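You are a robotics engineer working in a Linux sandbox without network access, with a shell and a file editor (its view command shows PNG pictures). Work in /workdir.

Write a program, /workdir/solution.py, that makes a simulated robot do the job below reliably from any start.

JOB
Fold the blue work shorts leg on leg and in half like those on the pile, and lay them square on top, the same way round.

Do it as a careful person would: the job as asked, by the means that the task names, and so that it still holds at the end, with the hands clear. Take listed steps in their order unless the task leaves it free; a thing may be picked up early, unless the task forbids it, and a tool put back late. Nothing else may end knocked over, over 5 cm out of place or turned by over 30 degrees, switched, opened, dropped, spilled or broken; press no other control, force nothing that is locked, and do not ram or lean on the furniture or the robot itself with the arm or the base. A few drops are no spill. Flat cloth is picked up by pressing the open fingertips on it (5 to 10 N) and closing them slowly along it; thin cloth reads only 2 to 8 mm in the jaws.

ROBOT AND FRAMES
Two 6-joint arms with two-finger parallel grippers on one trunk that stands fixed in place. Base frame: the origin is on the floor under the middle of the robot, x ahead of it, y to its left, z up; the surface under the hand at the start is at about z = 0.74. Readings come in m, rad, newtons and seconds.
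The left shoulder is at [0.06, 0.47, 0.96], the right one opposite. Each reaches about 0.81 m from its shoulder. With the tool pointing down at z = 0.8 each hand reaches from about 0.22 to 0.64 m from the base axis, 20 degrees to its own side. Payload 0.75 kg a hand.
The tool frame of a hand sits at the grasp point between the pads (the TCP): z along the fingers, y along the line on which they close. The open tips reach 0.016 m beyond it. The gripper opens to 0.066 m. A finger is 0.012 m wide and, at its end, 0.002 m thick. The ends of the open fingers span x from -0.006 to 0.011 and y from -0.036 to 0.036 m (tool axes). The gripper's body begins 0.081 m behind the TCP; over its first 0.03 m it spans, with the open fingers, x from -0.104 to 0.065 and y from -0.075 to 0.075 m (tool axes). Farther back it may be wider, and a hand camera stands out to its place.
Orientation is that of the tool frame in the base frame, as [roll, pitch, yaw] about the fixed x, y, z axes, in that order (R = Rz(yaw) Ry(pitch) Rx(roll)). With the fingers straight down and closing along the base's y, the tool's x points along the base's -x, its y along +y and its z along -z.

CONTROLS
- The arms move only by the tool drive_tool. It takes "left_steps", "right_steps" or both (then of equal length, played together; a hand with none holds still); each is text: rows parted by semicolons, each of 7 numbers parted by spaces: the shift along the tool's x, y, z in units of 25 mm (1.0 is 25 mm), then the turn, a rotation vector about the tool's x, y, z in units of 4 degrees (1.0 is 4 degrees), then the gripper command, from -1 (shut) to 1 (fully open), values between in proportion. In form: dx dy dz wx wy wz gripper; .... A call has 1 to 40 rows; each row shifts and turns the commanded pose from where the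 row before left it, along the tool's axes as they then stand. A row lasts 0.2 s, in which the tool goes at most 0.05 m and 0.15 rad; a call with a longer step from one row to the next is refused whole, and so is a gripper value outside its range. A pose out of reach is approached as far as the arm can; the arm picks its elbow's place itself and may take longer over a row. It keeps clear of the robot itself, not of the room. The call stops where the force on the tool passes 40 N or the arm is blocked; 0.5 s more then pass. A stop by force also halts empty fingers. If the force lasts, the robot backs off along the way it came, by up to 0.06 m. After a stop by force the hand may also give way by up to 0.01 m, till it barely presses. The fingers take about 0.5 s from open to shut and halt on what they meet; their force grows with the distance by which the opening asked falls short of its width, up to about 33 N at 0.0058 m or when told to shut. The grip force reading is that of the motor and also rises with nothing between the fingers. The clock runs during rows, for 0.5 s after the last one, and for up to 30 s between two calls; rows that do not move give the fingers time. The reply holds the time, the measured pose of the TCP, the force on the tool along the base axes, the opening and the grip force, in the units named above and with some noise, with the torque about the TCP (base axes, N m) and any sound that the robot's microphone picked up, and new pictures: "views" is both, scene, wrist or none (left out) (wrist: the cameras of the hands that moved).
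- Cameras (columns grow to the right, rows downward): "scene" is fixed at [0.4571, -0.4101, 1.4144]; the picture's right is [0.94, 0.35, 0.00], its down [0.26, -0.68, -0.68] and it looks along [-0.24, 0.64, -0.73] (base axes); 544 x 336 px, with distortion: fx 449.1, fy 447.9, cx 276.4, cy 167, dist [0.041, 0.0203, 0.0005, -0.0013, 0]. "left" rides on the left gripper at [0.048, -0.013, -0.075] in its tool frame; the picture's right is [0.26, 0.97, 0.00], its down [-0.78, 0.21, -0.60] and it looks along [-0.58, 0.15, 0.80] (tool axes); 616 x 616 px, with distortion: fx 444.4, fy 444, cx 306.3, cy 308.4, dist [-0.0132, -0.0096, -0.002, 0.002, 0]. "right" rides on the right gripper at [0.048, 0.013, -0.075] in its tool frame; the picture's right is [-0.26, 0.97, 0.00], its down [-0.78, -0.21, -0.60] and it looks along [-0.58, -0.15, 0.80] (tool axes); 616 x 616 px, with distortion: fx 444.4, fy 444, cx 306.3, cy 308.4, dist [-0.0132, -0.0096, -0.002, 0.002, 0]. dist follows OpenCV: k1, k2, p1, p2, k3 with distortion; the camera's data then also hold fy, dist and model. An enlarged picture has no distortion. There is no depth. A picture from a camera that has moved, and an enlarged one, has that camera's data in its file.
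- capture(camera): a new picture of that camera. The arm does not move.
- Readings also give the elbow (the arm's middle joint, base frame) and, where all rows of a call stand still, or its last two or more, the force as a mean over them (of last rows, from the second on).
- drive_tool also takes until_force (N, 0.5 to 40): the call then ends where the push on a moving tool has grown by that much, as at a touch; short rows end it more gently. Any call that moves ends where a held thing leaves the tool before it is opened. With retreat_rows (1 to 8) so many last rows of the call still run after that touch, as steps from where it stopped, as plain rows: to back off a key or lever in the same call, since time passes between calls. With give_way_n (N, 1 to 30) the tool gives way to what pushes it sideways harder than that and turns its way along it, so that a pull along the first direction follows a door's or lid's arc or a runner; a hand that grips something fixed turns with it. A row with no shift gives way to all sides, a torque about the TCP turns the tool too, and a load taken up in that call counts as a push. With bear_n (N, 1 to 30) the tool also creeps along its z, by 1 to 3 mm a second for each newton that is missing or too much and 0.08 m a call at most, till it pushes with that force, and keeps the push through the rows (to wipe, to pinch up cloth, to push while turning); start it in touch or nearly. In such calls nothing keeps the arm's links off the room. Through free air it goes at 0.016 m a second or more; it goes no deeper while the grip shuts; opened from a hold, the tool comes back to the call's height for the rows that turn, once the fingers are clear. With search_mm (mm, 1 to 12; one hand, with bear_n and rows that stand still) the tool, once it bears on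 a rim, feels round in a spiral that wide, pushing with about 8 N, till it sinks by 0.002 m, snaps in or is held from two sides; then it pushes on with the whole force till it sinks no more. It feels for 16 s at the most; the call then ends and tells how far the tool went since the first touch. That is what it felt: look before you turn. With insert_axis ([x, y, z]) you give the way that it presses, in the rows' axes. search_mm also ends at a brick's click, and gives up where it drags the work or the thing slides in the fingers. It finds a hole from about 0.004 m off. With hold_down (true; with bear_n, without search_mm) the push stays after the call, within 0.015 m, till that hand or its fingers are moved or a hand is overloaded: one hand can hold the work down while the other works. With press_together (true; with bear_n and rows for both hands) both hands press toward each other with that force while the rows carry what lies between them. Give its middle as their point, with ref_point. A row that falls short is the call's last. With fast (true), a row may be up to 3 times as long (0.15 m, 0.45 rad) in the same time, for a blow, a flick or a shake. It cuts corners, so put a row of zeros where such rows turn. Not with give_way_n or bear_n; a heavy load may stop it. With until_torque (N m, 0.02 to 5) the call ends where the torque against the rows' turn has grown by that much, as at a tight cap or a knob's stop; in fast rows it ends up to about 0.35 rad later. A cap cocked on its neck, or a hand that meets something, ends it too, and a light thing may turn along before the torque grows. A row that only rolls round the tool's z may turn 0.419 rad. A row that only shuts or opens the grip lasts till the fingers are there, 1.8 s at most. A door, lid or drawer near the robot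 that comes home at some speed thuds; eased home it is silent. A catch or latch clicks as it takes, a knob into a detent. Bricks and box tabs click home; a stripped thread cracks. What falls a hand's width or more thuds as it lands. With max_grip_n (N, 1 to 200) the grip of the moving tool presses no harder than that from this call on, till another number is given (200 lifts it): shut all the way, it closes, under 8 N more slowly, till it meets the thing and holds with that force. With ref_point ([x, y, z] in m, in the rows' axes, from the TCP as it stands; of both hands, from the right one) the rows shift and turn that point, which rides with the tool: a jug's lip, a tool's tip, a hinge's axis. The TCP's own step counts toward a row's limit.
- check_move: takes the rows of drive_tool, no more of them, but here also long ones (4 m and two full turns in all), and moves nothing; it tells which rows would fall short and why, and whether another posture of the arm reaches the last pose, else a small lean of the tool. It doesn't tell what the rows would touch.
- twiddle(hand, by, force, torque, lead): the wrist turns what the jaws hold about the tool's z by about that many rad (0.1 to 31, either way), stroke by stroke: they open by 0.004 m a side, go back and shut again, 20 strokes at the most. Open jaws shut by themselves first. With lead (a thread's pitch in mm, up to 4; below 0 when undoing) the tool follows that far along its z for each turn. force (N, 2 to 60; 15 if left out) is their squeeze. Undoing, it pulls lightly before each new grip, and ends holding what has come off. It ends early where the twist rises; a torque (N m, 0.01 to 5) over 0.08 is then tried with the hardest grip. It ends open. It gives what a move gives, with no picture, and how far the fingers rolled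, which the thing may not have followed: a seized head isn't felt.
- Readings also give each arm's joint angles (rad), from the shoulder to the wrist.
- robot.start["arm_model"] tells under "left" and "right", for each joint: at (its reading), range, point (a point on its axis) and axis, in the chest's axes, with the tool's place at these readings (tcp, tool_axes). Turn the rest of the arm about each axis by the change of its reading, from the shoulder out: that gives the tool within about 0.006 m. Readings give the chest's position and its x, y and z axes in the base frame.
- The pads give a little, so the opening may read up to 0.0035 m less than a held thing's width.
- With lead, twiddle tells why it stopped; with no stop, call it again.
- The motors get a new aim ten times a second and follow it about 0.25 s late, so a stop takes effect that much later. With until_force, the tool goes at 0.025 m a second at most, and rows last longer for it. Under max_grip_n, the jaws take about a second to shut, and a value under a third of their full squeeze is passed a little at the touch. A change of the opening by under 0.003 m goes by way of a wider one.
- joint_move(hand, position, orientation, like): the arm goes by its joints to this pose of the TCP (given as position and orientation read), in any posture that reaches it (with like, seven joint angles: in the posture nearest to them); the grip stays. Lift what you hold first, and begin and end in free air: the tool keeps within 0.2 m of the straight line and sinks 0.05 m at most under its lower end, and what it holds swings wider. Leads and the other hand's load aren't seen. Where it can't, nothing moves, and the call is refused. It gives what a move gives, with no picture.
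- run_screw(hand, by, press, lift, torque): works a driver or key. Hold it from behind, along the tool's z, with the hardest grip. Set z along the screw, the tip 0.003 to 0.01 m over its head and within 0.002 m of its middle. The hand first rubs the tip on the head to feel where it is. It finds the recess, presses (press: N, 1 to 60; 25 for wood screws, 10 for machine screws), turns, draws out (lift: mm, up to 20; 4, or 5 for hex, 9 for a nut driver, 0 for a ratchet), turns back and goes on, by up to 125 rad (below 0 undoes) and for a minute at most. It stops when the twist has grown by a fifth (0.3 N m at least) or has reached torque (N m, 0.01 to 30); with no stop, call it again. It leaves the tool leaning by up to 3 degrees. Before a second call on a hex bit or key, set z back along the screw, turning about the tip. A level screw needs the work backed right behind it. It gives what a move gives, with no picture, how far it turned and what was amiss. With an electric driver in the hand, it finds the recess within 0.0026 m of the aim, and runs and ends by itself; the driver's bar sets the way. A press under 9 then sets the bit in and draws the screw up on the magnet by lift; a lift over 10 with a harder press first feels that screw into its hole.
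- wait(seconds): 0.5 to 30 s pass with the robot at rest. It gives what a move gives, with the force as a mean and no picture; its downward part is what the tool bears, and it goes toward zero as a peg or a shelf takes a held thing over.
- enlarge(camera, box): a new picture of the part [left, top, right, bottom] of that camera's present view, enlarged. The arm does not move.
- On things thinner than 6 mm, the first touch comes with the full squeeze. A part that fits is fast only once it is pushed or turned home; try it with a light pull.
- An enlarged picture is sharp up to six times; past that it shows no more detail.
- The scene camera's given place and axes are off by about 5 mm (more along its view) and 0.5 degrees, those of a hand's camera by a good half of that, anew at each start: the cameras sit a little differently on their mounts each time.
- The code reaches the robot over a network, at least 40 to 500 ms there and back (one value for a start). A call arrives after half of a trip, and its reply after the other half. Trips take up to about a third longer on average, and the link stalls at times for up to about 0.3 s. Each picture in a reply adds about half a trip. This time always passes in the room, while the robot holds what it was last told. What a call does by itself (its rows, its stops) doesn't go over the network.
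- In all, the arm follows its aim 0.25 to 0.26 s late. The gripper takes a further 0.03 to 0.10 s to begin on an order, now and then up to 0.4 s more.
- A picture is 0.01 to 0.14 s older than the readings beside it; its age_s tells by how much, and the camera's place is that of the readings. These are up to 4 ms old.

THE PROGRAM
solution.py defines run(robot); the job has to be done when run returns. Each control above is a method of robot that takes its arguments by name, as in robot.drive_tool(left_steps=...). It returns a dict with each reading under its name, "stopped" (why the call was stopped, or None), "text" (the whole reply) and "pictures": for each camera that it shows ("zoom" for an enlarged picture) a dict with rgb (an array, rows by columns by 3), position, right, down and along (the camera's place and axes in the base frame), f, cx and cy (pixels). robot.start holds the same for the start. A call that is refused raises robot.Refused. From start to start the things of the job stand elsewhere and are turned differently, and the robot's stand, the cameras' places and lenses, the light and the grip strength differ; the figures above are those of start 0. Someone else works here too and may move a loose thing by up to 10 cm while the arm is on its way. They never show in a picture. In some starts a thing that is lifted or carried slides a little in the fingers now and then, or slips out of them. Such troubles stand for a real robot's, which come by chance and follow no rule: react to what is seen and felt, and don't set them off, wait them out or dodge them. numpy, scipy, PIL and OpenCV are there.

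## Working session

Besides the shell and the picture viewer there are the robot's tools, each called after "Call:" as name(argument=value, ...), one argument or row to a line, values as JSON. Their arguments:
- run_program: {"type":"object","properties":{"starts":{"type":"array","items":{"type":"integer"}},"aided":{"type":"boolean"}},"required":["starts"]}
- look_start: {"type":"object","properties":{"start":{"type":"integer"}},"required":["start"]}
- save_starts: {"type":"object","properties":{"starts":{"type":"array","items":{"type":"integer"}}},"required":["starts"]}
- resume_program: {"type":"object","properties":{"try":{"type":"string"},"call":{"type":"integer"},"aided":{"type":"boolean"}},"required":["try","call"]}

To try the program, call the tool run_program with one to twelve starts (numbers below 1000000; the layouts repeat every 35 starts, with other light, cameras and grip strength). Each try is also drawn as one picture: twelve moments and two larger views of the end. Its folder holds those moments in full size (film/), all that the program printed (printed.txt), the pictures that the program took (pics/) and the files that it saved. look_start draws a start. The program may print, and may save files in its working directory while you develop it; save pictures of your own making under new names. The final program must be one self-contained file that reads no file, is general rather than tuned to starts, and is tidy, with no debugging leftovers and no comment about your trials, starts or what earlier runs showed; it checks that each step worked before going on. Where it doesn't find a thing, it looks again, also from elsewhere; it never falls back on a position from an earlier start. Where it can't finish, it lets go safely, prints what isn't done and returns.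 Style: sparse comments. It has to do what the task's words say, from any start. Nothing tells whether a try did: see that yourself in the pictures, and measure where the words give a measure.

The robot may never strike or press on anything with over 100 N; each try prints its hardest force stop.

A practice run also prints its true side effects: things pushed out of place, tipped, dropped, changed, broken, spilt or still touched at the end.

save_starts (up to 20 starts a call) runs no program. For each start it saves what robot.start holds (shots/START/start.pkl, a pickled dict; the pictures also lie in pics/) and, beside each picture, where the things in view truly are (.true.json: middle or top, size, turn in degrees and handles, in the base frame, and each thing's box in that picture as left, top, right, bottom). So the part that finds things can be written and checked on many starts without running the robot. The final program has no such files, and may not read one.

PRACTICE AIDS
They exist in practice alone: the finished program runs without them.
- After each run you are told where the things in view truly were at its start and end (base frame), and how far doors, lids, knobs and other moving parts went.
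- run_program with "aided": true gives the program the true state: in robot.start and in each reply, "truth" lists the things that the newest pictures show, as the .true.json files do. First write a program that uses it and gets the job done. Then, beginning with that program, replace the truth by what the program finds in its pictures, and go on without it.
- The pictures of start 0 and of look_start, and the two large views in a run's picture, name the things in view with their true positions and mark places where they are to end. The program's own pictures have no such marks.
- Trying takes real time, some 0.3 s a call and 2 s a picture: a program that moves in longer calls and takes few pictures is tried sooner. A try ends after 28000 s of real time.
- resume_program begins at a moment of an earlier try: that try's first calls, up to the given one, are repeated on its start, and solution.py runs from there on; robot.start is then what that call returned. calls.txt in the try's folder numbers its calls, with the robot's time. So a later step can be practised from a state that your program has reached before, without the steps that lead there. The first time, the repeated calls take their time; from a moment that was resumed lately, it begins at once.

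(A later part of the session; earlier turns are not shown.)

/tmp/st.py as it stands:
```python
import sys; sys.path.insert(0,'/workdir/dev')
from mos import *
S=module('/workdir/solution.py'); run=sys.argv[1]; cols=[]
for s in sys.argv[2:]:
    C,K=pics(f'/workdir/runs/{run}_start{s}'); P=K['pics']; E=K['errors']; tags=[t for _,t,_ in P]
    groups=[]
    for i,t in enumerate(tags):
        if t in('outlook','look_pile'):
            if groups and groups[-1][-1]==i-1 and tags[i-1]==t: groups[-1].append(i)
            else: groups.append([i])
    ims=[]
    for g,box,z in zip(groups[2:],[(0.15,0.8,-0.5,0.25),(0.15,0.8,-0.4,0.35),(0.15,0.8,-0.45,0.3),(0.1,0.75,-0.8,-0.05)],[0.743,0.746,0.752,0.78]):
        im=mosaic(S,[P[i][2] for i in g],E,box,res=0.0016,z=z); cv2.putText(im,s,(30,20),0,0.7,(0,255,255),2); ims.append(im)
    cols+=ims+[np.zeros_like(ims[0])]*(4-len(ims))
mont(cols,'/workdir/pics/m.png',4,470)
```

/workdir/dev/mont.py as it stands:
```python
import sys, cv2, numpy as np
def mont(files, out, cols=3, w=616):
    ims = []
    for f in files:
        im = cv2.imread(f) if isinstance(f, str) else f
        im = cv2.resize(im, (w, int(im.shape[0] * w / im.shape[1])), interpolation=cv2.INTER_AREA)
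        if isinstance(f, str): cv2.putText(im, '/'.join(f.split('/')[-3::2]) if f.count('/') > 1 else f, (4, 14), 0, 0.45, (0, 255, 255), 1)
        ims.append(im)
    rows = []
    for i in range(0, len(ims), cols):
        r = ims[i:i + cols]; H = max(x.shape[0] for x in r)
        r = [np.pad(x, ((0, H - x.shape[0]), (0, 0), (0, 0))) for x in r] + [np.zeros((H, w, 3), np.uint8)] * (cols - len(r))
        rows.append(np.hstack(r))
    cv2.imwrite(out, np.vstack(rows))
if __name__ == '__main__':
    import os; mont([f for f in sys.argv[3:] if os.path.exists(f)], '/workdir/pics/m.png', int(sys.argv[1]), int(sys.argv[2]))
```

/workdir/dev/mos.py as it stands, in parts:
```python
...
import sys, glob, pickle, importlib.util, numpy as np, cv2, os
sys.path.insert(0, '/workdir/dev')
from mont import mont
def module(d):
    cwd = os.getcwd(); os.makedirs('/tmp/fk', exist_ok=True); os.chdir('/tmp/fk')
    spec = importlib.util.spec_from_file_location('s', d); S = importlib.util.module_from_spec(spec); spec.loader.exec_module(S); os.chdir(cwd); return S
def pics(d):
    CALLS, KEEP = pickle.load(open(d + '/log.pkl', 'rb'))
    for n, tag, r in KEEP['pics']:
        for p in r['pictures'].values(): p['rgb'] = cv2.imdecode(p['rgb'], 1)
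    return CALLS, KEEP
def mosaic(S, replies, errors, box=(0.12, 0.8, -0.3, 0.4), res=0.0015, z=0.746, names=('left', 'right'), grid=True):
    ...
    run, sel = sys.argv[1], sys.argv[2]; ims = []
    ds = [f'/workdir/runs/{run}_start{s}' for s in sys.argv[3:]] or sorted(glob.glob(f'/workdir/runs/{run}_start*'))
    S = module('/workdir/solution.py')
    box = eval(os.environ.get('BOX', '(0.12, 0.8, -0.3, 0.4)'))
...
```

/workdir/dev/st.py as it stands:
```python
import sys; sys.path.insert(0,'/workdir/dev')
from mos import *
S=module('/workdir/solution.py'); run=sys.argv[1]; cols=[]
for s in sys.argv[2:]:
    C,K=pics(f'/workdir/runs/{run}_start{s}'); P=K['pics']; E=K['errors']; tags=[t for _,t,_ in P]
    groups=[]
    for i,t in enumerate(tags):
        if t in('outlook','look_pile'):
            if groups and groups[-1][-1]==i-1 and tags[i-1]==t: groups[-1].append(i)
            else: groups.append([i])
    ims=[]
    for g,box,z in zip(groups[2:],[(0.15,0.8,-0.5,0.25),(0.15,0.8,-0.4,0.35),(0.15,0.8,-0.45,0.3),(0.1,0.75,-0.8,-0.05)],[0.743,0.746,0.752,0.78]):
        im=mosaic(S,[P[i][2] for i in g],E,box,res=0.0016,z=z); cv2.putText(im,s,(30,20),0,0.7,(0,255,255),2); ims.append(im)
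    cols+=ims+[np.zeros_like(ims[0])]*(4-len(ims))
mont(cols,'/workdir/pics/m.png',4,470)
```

Call:
run_program(
  starts=[31,20,11,26,24,12,21,17,7,19,10,3],
  aided=true,
)

```text
start 31: the program ran to its end; ended at 151 s after 56 calls; force stops 0; side effects: none; picture: runs/015_start31/film.png
truly, at the start (base frame, m): blue work shorts middle [0.468, 0.04, 0.743]; folded work shorts middle [0.493, -0.474, 0.764], turned -95.0 degrees; folded work shorts middle [0.473, -0.468, 0.748], turned -97.0 degrees
truly, at the end (base frame, m): blue work shorts middle [0.487, -0.384, 0.778]; folded work shorts middle [0.493, -0.474, 0.764], turned -95.0 degrees; folded work shorts middle [0.473, -0.468, 0.748], turned -97.0 degrees
real 1614 sim 150.6

start 20: the program ran to its end; ended at 180 s after 59 calls; force stops 0; side effects: none; picture: runs/015_start20/film.png
truly, at the start (base frame, m): blue work shorts middle [0.418, 0.09, 0.743]; folded work shorts middle [0.353, -0.455, 0.764], turned -92.0 degrees; folded work shorts middle [0.333, -0.454, 0.748], turned -95.0 degrees
truly, at the end (base frame, m): blue work shorts middle [0.39, -0.297, 0.765]; folded work shorts middle [0.353, -0.455, 0.764], turned -92.0 degrees; folded work shorts middle [0.333, -0.454, 0.748], turned -95.0 degrees
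real 1769 sim 179.7

start 11: the program ran to its end; ended at 170 s after 55 calls; force stops 0; side effects: none; picture: runs/015_start11/film.png
truly, at the start (base frame, m): blue work shorts middle [0.418, -0.06, 0.743]; folded work shorts middle [0.35, -0.556, 0.764], turned -87.0 degrees; folded work shorts middle [0.33, -0.558, 0.748], turned -90.0 degrees
truly, at the end (base frame, m): blue work shorts middle [0.338, -0.513, 0.781]; folded work shorts middle [0.35, -0.556, 0.764], turned -87.0 degrees; folded work shorts middle [0.33, -0.558, 0.748], turned -90.0 degrees
real 1731 sim 169.5

start 26: the program ran to its end; ended at 155 s after 55 calls; force stops 0; side effects: none; picture: runs/015_start26/film.png
truly, at the start (base frame, m): blue work shorts middle [0.418, -0.11, 0.743]
truly, at the end (base frame, m): blue work shorts middle [0.433, -0.471, 0.761]; folded work shorts middle [0.384, -0.674, 0.764], turned -112.0 degrees; folded work shorts middle [0.379, -0.656, 0.748], turned -114.0 degrees
real 1626 sim 154.5

start 24: the program ran to its end; ended at 153 s after 54 calls; force stops 0; side effects: none; picture: runs/015_start24/film.png
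truly, at the start (base frame, m): blue work shorts middle [0.418, 0.09, 0.743]; folded work shorts middle [0.441, -0.443, 0.764], turned -107.0 degrees; folded work shorts middle [0.432, -0.428, 0.748], turned -110.0 degrees
truly, at the end (base frame, m): blue work shorts middle [0.483, -0.202, 0.76]; folded work shorts middle [0.441, -0.443, 0.764], turned -107.0 degrees; folded work shorts middle [0.432, -0.428, 0.748], turned -110.0 degrees
real 1602 sim 152.9

start 12: the program ran to its end; ended at 150 s after 60 calls; force stops 1, the hardest at 40 N; side effects: none; picture: runs/015_start12/film.png
truly, at the start (base frame, m): blue work shorts middle [0.468, 0.04, 0.743]
truly, at the end (base frame, m): blue work shorts middle [0.415, -0.466, 0.78]; folded work shorts middle [0.448, -0.525, 0.764], turned -88.0 degrees; folded work shorts middle [0.428, -0.527, 0.748], turned -91.0 degrees
real 1611 sim 150.0

start 21: the program ran to its end; ended at 173 s after 55 calls; force stops 0; side effects: none; picture: runs/015_start21/film.png
truly, at the start (base frame, m): blue work shorts middle [0.418, -0.01, 0.743]
truly, at the end (base frame, m): blue work shorts middle [0.347, -0.529, 0.78]; folded work shorts middle [0.364, -0.574, 0.764], turned -73.0 degrees; folded work shorts middle [0.343, -0.57, 0.748], turned -76.0 degrees
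real 1678 sim 172.5

start 17: the program ran to its end; ended at 139 s after 53 calls; force stops 0; side effects: none; picture: runs/015_start17/film.png
truly, at the start (base frame, m): blue work shorts middle [0.418, -0.01, 0.743]; folded work shorts middle [0.427, -0.542, 0.764], turned -97.0 degrees; folded work shorts middle [0.41, -0.533, 0.748], turned -100.0 degrees
truly, at the end (base frame, m): blue work shorts middle [0.433, -0.465, 0.78]; folded work shorts middle [0.427, -0.542, 0.764], turned -97.0 degrees; folded work shorts middle [0.41, -0.533, 0.748], turned -100.0 degrees
real 1538 sim 139.2

start 7: the program ran to its end; ended at 147 s after 53 calls; force stops 0; side effects: none; picture: runs/015_start7/film.png
truly, at the start (base frame, m): blue work shorts middle [0.468, 0.04, 0.743]; folded work shorts middle [0.431, -0.457, 0.764], turned -88.0 degrees; folded work shorts middle [0.411, -0.459, 0.748], turned -91.0 degrees
truly, at the end (base frame, m): blue work shorts middle [0.422, -0.421, 0.782]; folded work shorts middle [0.431, -0.457, 0.764], turned -88.0 degrees; folded work shorts middle [0.411, -0.459, 0.748], turned -91.0 degrees
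real 1544 sim 146.7

start 19: the program ran to its end; ended at 162 s after 54 calls; force stops 0; side effects: none; picture: runs/015_start19/film.png
truly, at the start (base frame, m): blue work shorts middle [0.434, 0.055, 0.743]
truly, at the end (base frame, m): blue work shorts middle [0.402, -0.534, 0.784]; folded work shorts middle [0.426, -0.558, 0.764], turned -96.0 degrees; folded work shorts middle [0.407, -0.55, 0.748], turned -99.0 degrees
real 1618 sim 162.0

start 10: the program ran to its end; ended at 160 s after 55 calls; force stops 0; side effects: none; picture: runs/015_start10/film.png
truly, at the start (base frame, m): blue work shorts middle [0.418, -0.01, 0.743]
truly, at the end (base frame, m): blue work shorts middle [0.422, -0.422, 0.766]; folded work shorts middle [0.418, -0.561, 0.764], turned -78.0 degrees; folded work shorts middle [0.402, -0.559, 0.748], turned -81.0 degrees
real 1672 sim 159.8

start 3: the program ran to its end; ended at 157 s after 56 calls; force stops 0; side effects: none; picture: runs/015_start3/film.png
truly, at the start (base frame, m): blue work shorts middle [0.418, -0.01, 0.743]
truly, at the end (base frame, m): blue work shorts middle [0.439, -0.048, 0.751]; folded work shorts middle [0.435, -0.52, 0.764], turned -111.0 degrees; folded work shorts middle [0.43, -0.507, 0.748], turned -111.0 degrees
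real 1384 sim 156.9
```

```bash
cd /workdir; sed -i "s/('outlook','look_pile')/('outlook','final_look')/" dev/st.py; python3 dev/mos.py 015 '[-3:]' 2>&1 | tail -3; for s in 31 20 11; do echo == $s; grep -vE '^#|so far' runs/015_start$s/log.txt | cut -c1-200; done
```

```text
== 31
{'stretch': 0.002, 'ul': 0.13, 'back': ((0.44, 0.175, 0.12), 0.09, 0.11), 'force': 11, 'tow': 'S'}
SURVEY [0.471 0.044 0.001] 0.250575 0.0 0.0 [-0.9  0.4 -0.1  4.2  0.7  1. ] [ 0.1  0.2 -0.1  0.2  0.  -0.7]
PILE [ 0.493 -0.474 -0.078] 1.02 0.057800000000000004 0.0 [([0.493, -0.474, 0.764], -5.0)]
GRIP right [ 0.494 -0.19   0.74 ] 0.07 yaw 14 tilt 0 force 10
GRIP left [0.59 0.26 0.74] 0.07 yaw -26 tilt 0 force 10
   pressed {'right': ([1.0, 1.0, -0.0], 14.2), 'left': ([-1.0, -1.0, -1.0], 13.6)}
   closed {'right': ([-2.0, 1.0, 1.0], 7.2, 0.0032), 'left': ([1.0, 2.0, -1.0], 10.8, 0.0032)}
   lifted {'right': 0.0023, 'left': 0.0029}
AFTER SHIFT [ 0.515 -0.122 -0.016] 0.78 [0.28  0.199]
GRIP right [0.309 0.179 0.74 ] 0.07 yaw 96 tilt 40 force 9
   pressed {'right': ([2.0, 3.0, -2.0], 8.3)}
   closed {'right': ([-2.0, 6.0, -2.0], 10.6, 0.0033)}
   lifted {'right': 0.0033}
TOP [0.431 0.166 0.259] 0.28 {'left': 0.0029, 'right': 0.0033}
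LATE [0.422 0.155 0.346] 0.5
PLACED {'left': (array([ 0.121, -0.212]), array([0.119, 0.216]), 0.0029), 'right': (array([-0.208, -0.291]), array([-0.21 ,  0.298]), 0.0033)} -0.0008676478761427981
STRIP [0.419 0.148 0.333] 1.42 [1031.25    4.      0.  ]
GRIP left [0.413 0.103 0.74 ] 0.07 yaw -71 tilt 17 force 11
GRIP right [ 0.484 -0.103  0.74 ] 0.07 yaw 109 tilt 17 force 11
LAY AT [ 0.379  0.08  -0.078] [-0.055  0.371] target [ 0.405 -0.294 -0.078]
   pressed {'left': ([2.0, 0.0, 1.0], 16.6), 'right': ([0.0, 4.0, 3.0], 18.0)}
   !! stopped in row 7 (left hand): the held thing left the tool; the commanded pose is now the measured one
   pressed {'left': ([1.0, -1.0, 2.0], 5.3), 'right': ([1.0, 2.0, 4.0], 5.2)}
   closed {'left': ([2.0, -3.0, 2.0], 10.5, 0.0075), 'right': ([3.0, 3.0, 3.0], 10.2, 0.0083)}
   lifted {'left': 0.0074, 'right': 0.0065}
BUNDLE [0.377 0.078 0.014] 0.48 [-0.002 -0.002] [660.75   0.     1.75]
PILE [ 0.492 -0.473 -0.084] 1.04 0.07095 0.0 [([0.493, -0.474, 0.764], -5.0)]
EDGE 63 -0.31 [-0.329 -0.317 -0.299]
U 0.13
GRIP right [ 0.511 -0.192  0.74 ] 0.07 yaw 1 tilt 0 force 10
   pressed {'right': ([-3.0, -2.0, -1.0], 10.8)}
   closed {'right': ([-3.0, 1.0, 2.0], 9.5, 0.0088)}
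   lifted {'right': 0.0088}
TOW [ 0.51  -0.221] [ 0.498 -0.373] bow 0.015 expect [ 0.401 -0.087 -0.119] final -0.0027068226621956154
SEEN [ 0.413 -0.054 -0.24 ] 0.48 uv [ 0.151 -0.289] 0.0087
TOW [ 0.491 -0.381] [ 0.481 -0.512] bow 0.036 expect [ 0.416 -0.192 -0.28 ] final 0.0011328541537069664
SEEN [ 0.401 -0.15  -0.251] 0.4 uv [ 0.161 -0.327] 0.0087
TOW [ 0.487 -0.518] [ 0.54  -0.607] bow 0.023 expect [ 0.402 -0.294 -0.071] final 0.013430181594788107
== 20
{'stretch': 0.01, 'ul': 0.13, 'back': ((0.44, 0.175, 0.12), 0.09, 0.11), 'force': 15, 'tow': 'Y'}
SURVEY [0.423 0.095 0.007] 0.2513 0.0 0.0 [-0.1  0.3  0.2  2.  -0.7 -0.5] [-0.5  0.4 -0.2  2.  -1.1  2. ]
PILE [ 0.355 -0.455 -0.031] 0.68 0.055625 0.0 [([0.353, -0.455, 0.764], -2.0)]
PILE [ 0.354 -0.454 -0.033] 1.2 0.07555 0.0 [([0.353, -0.455, 0.764], -2.0)]
GRIP right [ 0.459 -0.137  0.74 ] 0.07 yaw 16 tilt 0 force 10
GRIP left [0.541 0.311 0.74 ] 0.07 yaw -26 tilt 0 force 10
   pressed {'right': ([-2.0, -0.0, -2.0], 12.4), 'left': ([0.0, 0.0, -1.0], 15.1)}
   closed {'right': ([-4.0, 1.0, -1.0], 6.2, 0.005), 'left': ([2.0, 3.0, -1.0], 10.1, 0.0023)}
   lifted {'right': 0.002, 'left': 0.0023}
AFTER SHIFT [ 0.505 -0.116 -0.043] 0.74 [0.279 0.211]
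GRIP right [0.308 0.191 0.74 ] 0.07 yaw 94 tilt 46 force 9
   pressed {'right': ([-0.0, 2.0, -4.0], 6.3)}
   closed {'right': ([-0.0, 5.0, -4.0], 11.3, 0.0052)}
   lifted {'right': 0.0053}
TOP [0.428 0.156 0.286] 0.28 {'left': 0.0023, 'right': 0.0053}
LATE [0.424 0.149 0.326] 0.58
PLACED {'left': (array([ 0.125, -0.212]), array([0.119, 0.216]), 0.0023), 'right': (array([-0.21 , -0.295]), array([-0.21 ,  0.298]), 0.0053)} 0.005838237706457796
STRIP [0.423 0.147 0.341] 1.72 [1049.75    1.      0.  ]
GRIP left [0.418 0.103 0.74 ] 0.07 yaw -70 tilt 17 force 15
GRIP right [ 0.49  -0.103  0.74 ] 0.07 yaw 110 tilt 17 force 15
LAY AT [ 0.294  0.05  -0.033] [0.024 0.329] target [ 0.259 -0.278 -0.033]
   pressed {'left': ([2.0, -1.0, 2.0], 19.5), 'right': ([2.0, 1.0, 1.0], 18.3)}
   !! stopped in row 6 (left hand): the held thing left the tool; the commanded pose is now the measured one
   pressed {'left': ([2.0, -2.0, 2.0], 8.6), 'right': ([2.0, 1.0, 1.0], 12.1)}
   !! stopped in row 4 (right hand): the held thing left the tool; the commanded pose is now the measured one
   !! stopped in row 4 (left hand): the held thing left the tool; the commanded pose is now the measured one
   closed {'left': ([-0.0, -2.0, 3.0], 1.9, 0.0119), 'right': ([1.0, 1.0, 4.0], 0.3, 0.0069)}
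   lifted {'left': 0.0064, 'right': 0.0034}
BUNDLE [ 0.304  0.096 -0.079] 0.54 [0.008 0.047] [655.5  16.   10. ]
PILE [ 0.354 -0.455 -0.035] 1.12 0.072275 0.0 [([0.353, -0.455, 0.764], -2.0)]
EDGE 52 -0.31 [-0.328 -0.322 -0.32 ]
U 0.1
GRIP right [ 0.381 -0.207  0.74 ] 0.07 yaw 85 tilt 0 force 15
   pressed {'right': ([-0.0, -1.0, 2.0], 12.3)}
   !! stopped in row 7 (right hand): the held thing left the tool; the commanded pose is now the measured one
   pressed {'right': ([1.0, 1.0, 1.0], 12.5)}
   closed {'right': ([2.0, 2.0, 0.0], 15.9, 0.0087)}
   lifted {'right': 0.0086}
TOW [ 0.379 -0.225] [ 0.366 -0.374] bow 0.0 expect [ 0.28  -0.073 -0.047] final 0.005154002066559256
SEEN [ 0.316 -0.038 -0.129] 0.24 uv [ 0.09  -0.325] 0.0085
TOW [ 0.363 -0.383] [ 0.364 -0.486] bow 0.009 expect [ 0.264 -0.19   0.   ] final 0.001146157838364699
SEEN [ 0.292 -0.189  0.029] 0.08 uv [ 0.062 -0.296] 0.0085
TOW [ 0.363 -0.492] [ 0.349 -0.578] bow 0.011 expect [ 0.26  -0.278 -0.036] final -0.0005398248498640276
GRIP right [ 0.349 -0.586  0.768] 0.07 yaw 88 tilt 0 force 6
== 11
{'stretch': 0.018, 'ul': 0.13, 'back': ((0.44, 0.175, 0.12), 0.09, 0.11), 'force': 19, 'tow': 'Y'}
SURVEY [ 0.424 -0.056 -0.003] 0.252825 0.0 0.0 [-1.8  0.4 -0.2  5.8 -1.3 -0.7] [-0.6  0.1  0.1  2.2 -1.  -2.1]
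PILE [ 0.352 -0.556  0.04 ] 0.86 0.06685 0.0 [([0.35, -0.556, 0.764], 3.0)]
GRIP right [ 0.535 -0.258  0.74 ] 0.07 yaw 26 tilt 0 force 10
GRIP left [0.544 0.159 0.74 ] 0.07 yaw -27 tilt 0 force 10
   pressed {'right': ([-0.0, 1.0, 0.0], 16.1), 'left': ([-1.0, -1.0, -1.0], 15.1)}
   closed {'right': ([2.0, -2.0, 1.0], 9.5, 0.0042), 'left': ([0.0, 1.0, -0.0], 7.1, 0.0027)}
   lifted {'right': 0.002, 'left': 0.0025}
AFTER SHIFT [ 0.518 -0.122  0.007] 0.78 [0.276 0.193]
GRIP right [0.306 0.175 0.74 ] 0.07 yaw 97 tilt 38 force 9
   pressed {'right': ([1.0, 2.0, -1.0], 11.9)}
   closed {'right': ([-2.0, 3.0, -1.0], 9.3, 0.0028)}
   lifted {'right': 0.0028}
TOP [0.422 0.146 0.314] 0.2 {'left': 0.0024, 'right': 0.0027}
LATE [0.434 0.156 0.294] 0.66
PLACED {'left': (array([ 0.126, -0.214]), array([0.119, 0.216]), 0.0027), 'right': (array([-0.216, -0.296]), array([-0.21 ,  0.298]), 0.0027)} 0.011580616538664195
STRIP [0.431 0.153 0.301] 1.6400000000000001 [1022.      2.75    0.  ]
GRIP left [0.423 0.109 0.74 ] 0.07 yaw -73 tilt 17 force 19
GRIP right [ 0.488 -0.099  0.74 ] 0.07 yaw 107 tilt 17 force 19
LAY AT [ 0.275 -0.052 -0.01 ] [0.044 0.333] target [ 0.244 -0.387  0.04 ]
   pressed {'left': ([2.0, -2.0, 4.0], 26.6), 'right': ([1.0, 2.0, 3.0], 26.1)}
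   closed {'left': ([-2.0, -3.0, 4.0], 15.9, 0.0092), 'right': ([1.0, 4.0, 4.0], 17.4, 0.0083)}
   lifted {'left': 0.0055, 'right': 0.007}
BUNDLE [ 0.282 -0.058  0.042] 0.6 [ 0.007 -0.006] [680.5    7.5   19.25]
PILE [ 0.352 -0.557  0.044] 0.92 0.06420000000000001 0.0 [([0.35, -0.556, 0.764], 3.0)]
EDGE 53 -0.31 [-0.32  -0.31  -0.302]
U 0.085
GRIP right [ 0.379 -0.339  0.74 ] 0.07 yaw 92 tilt 0 force 19
   pressed {'right': ([3.0, 2.0, 5.0], 31.0)}
   !! stopped in row 4 (right hand): the held thing left the tool; the commanded pose is now the measured one
   pressed {'right': ([2.0, 2.0, 4.0], 23.7)}
   closed {'right': ([1.0, 3.0, 4.0], 16.7, 0.0097)}
   lifted {'right': 0.0096}
TOW [ 0.377 -0.372] [ 0.371 -0.471] bow 0.009 expect [ 0.265 -0.194  0.077] final -0.004538720121132038
SEEN [ 0.29  -0.187  0.02 ] 0.4 uv [ 0.074 -0.281] 0.0096
TOW [ 0.367 -0.477] [ 0.35  -0.577] bow 0.003 expect [ 0.263 -0.299  0.047] final -0.0016860303057042933
SEEN [ 0.251 -0.286  0.401] 0.38 uv [-0.023 -0.3  ] 0.0096
TOW [ 0.348 -0.582] [ 0.312 -0.686] bow 0.028 expect [ 0.192 -0.406  0.221] final 0.17780053646648292
GRIP right [ 0.312 -0.694  0.768] 0.07 yaw 93 tilt 0 force 6
```

```bash
cd /workdir; BOX='(0.1,0.75,-0.85,-0.1)' Z=0.778 RES=0.0016 python3 dev/mos.py 015 '[-3:]' 31 20 11 26 24 12 21 17 7 19 10 3
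```

```text
(no output)
```

View /workdir/pics/m.png

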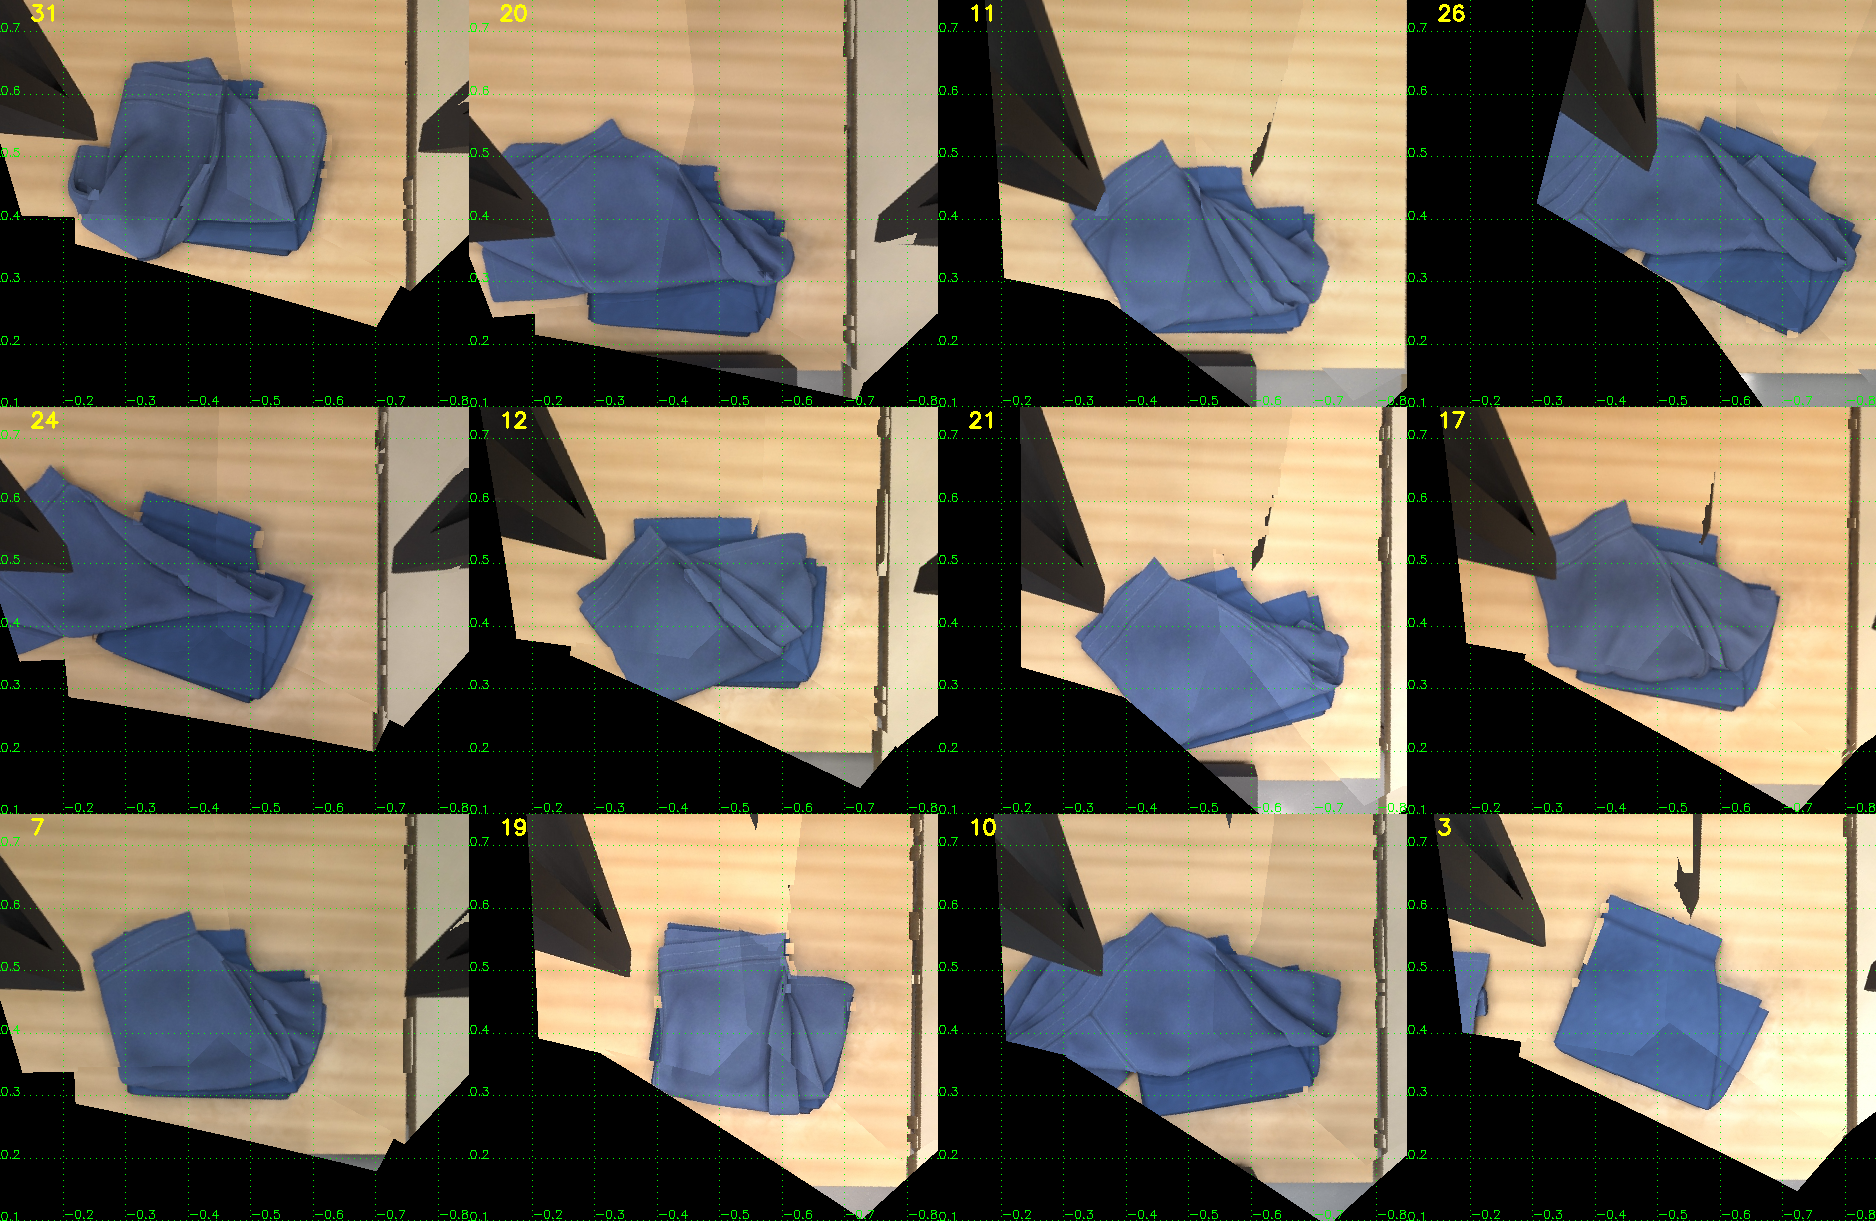

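```bash
cd /workdir; cat > dev/st.py <<'E'
"""python3 dev/st.py RUN GROUP BOX Z starts...: mosaics of the GROUP-th run of outlook/final_look pictures"""
import sys; sys.path.insert(0,'/workdir/dev')
from mos import *
S=module('/workdir/solution.py'); run=sys.argv[1]; gi=int(sys.argv[2]); box=eval(sys.argv[3]); z=float(sys.argv[4]); ims=[]
for s in sys.argv[5:]:
    C,K=pics(f'/workdir/runs/{run}_start{s}'); P=K['pics']; E=K['errors']; tags=[t for _,t,_ in P]
    groups=[]
    for i,t in enumerate(tags):
        if t in('outlook','final_look'):
            if groups and groups[-1][-1]==i-1 and tags[i-1]==t: groups[-1].append(i)
            else: groups.append([i])
    if gi>=len(groups): continue
    im=mosaic(S,[P[i][2] for i in groups[gi]],E,box,res=float(os.environ.get('RES',0.0014)),z=z); cv2.putText(im,s,(30,20),0,0.7,(0,255,255),2); ims.append(im)
mont(ims,'/workdir/pics/m.png',int(os.environ.get('COLS',4)),ims[0].shape[1])
E
python3 dev/st.py 015 1 '(0.15,0.8,-0.3,0.3)' 0.746 31 20 11 26 24 12 21 17 7 19 10 3; cp pics/m.png pics/m1.png; python3 dev/st.py 015 2 '(0.15,0.75,-0.45,0.2)' 0.752 31 20 11 26 24 12 21 17 7 19 10 3
```

```text
(no output)
```

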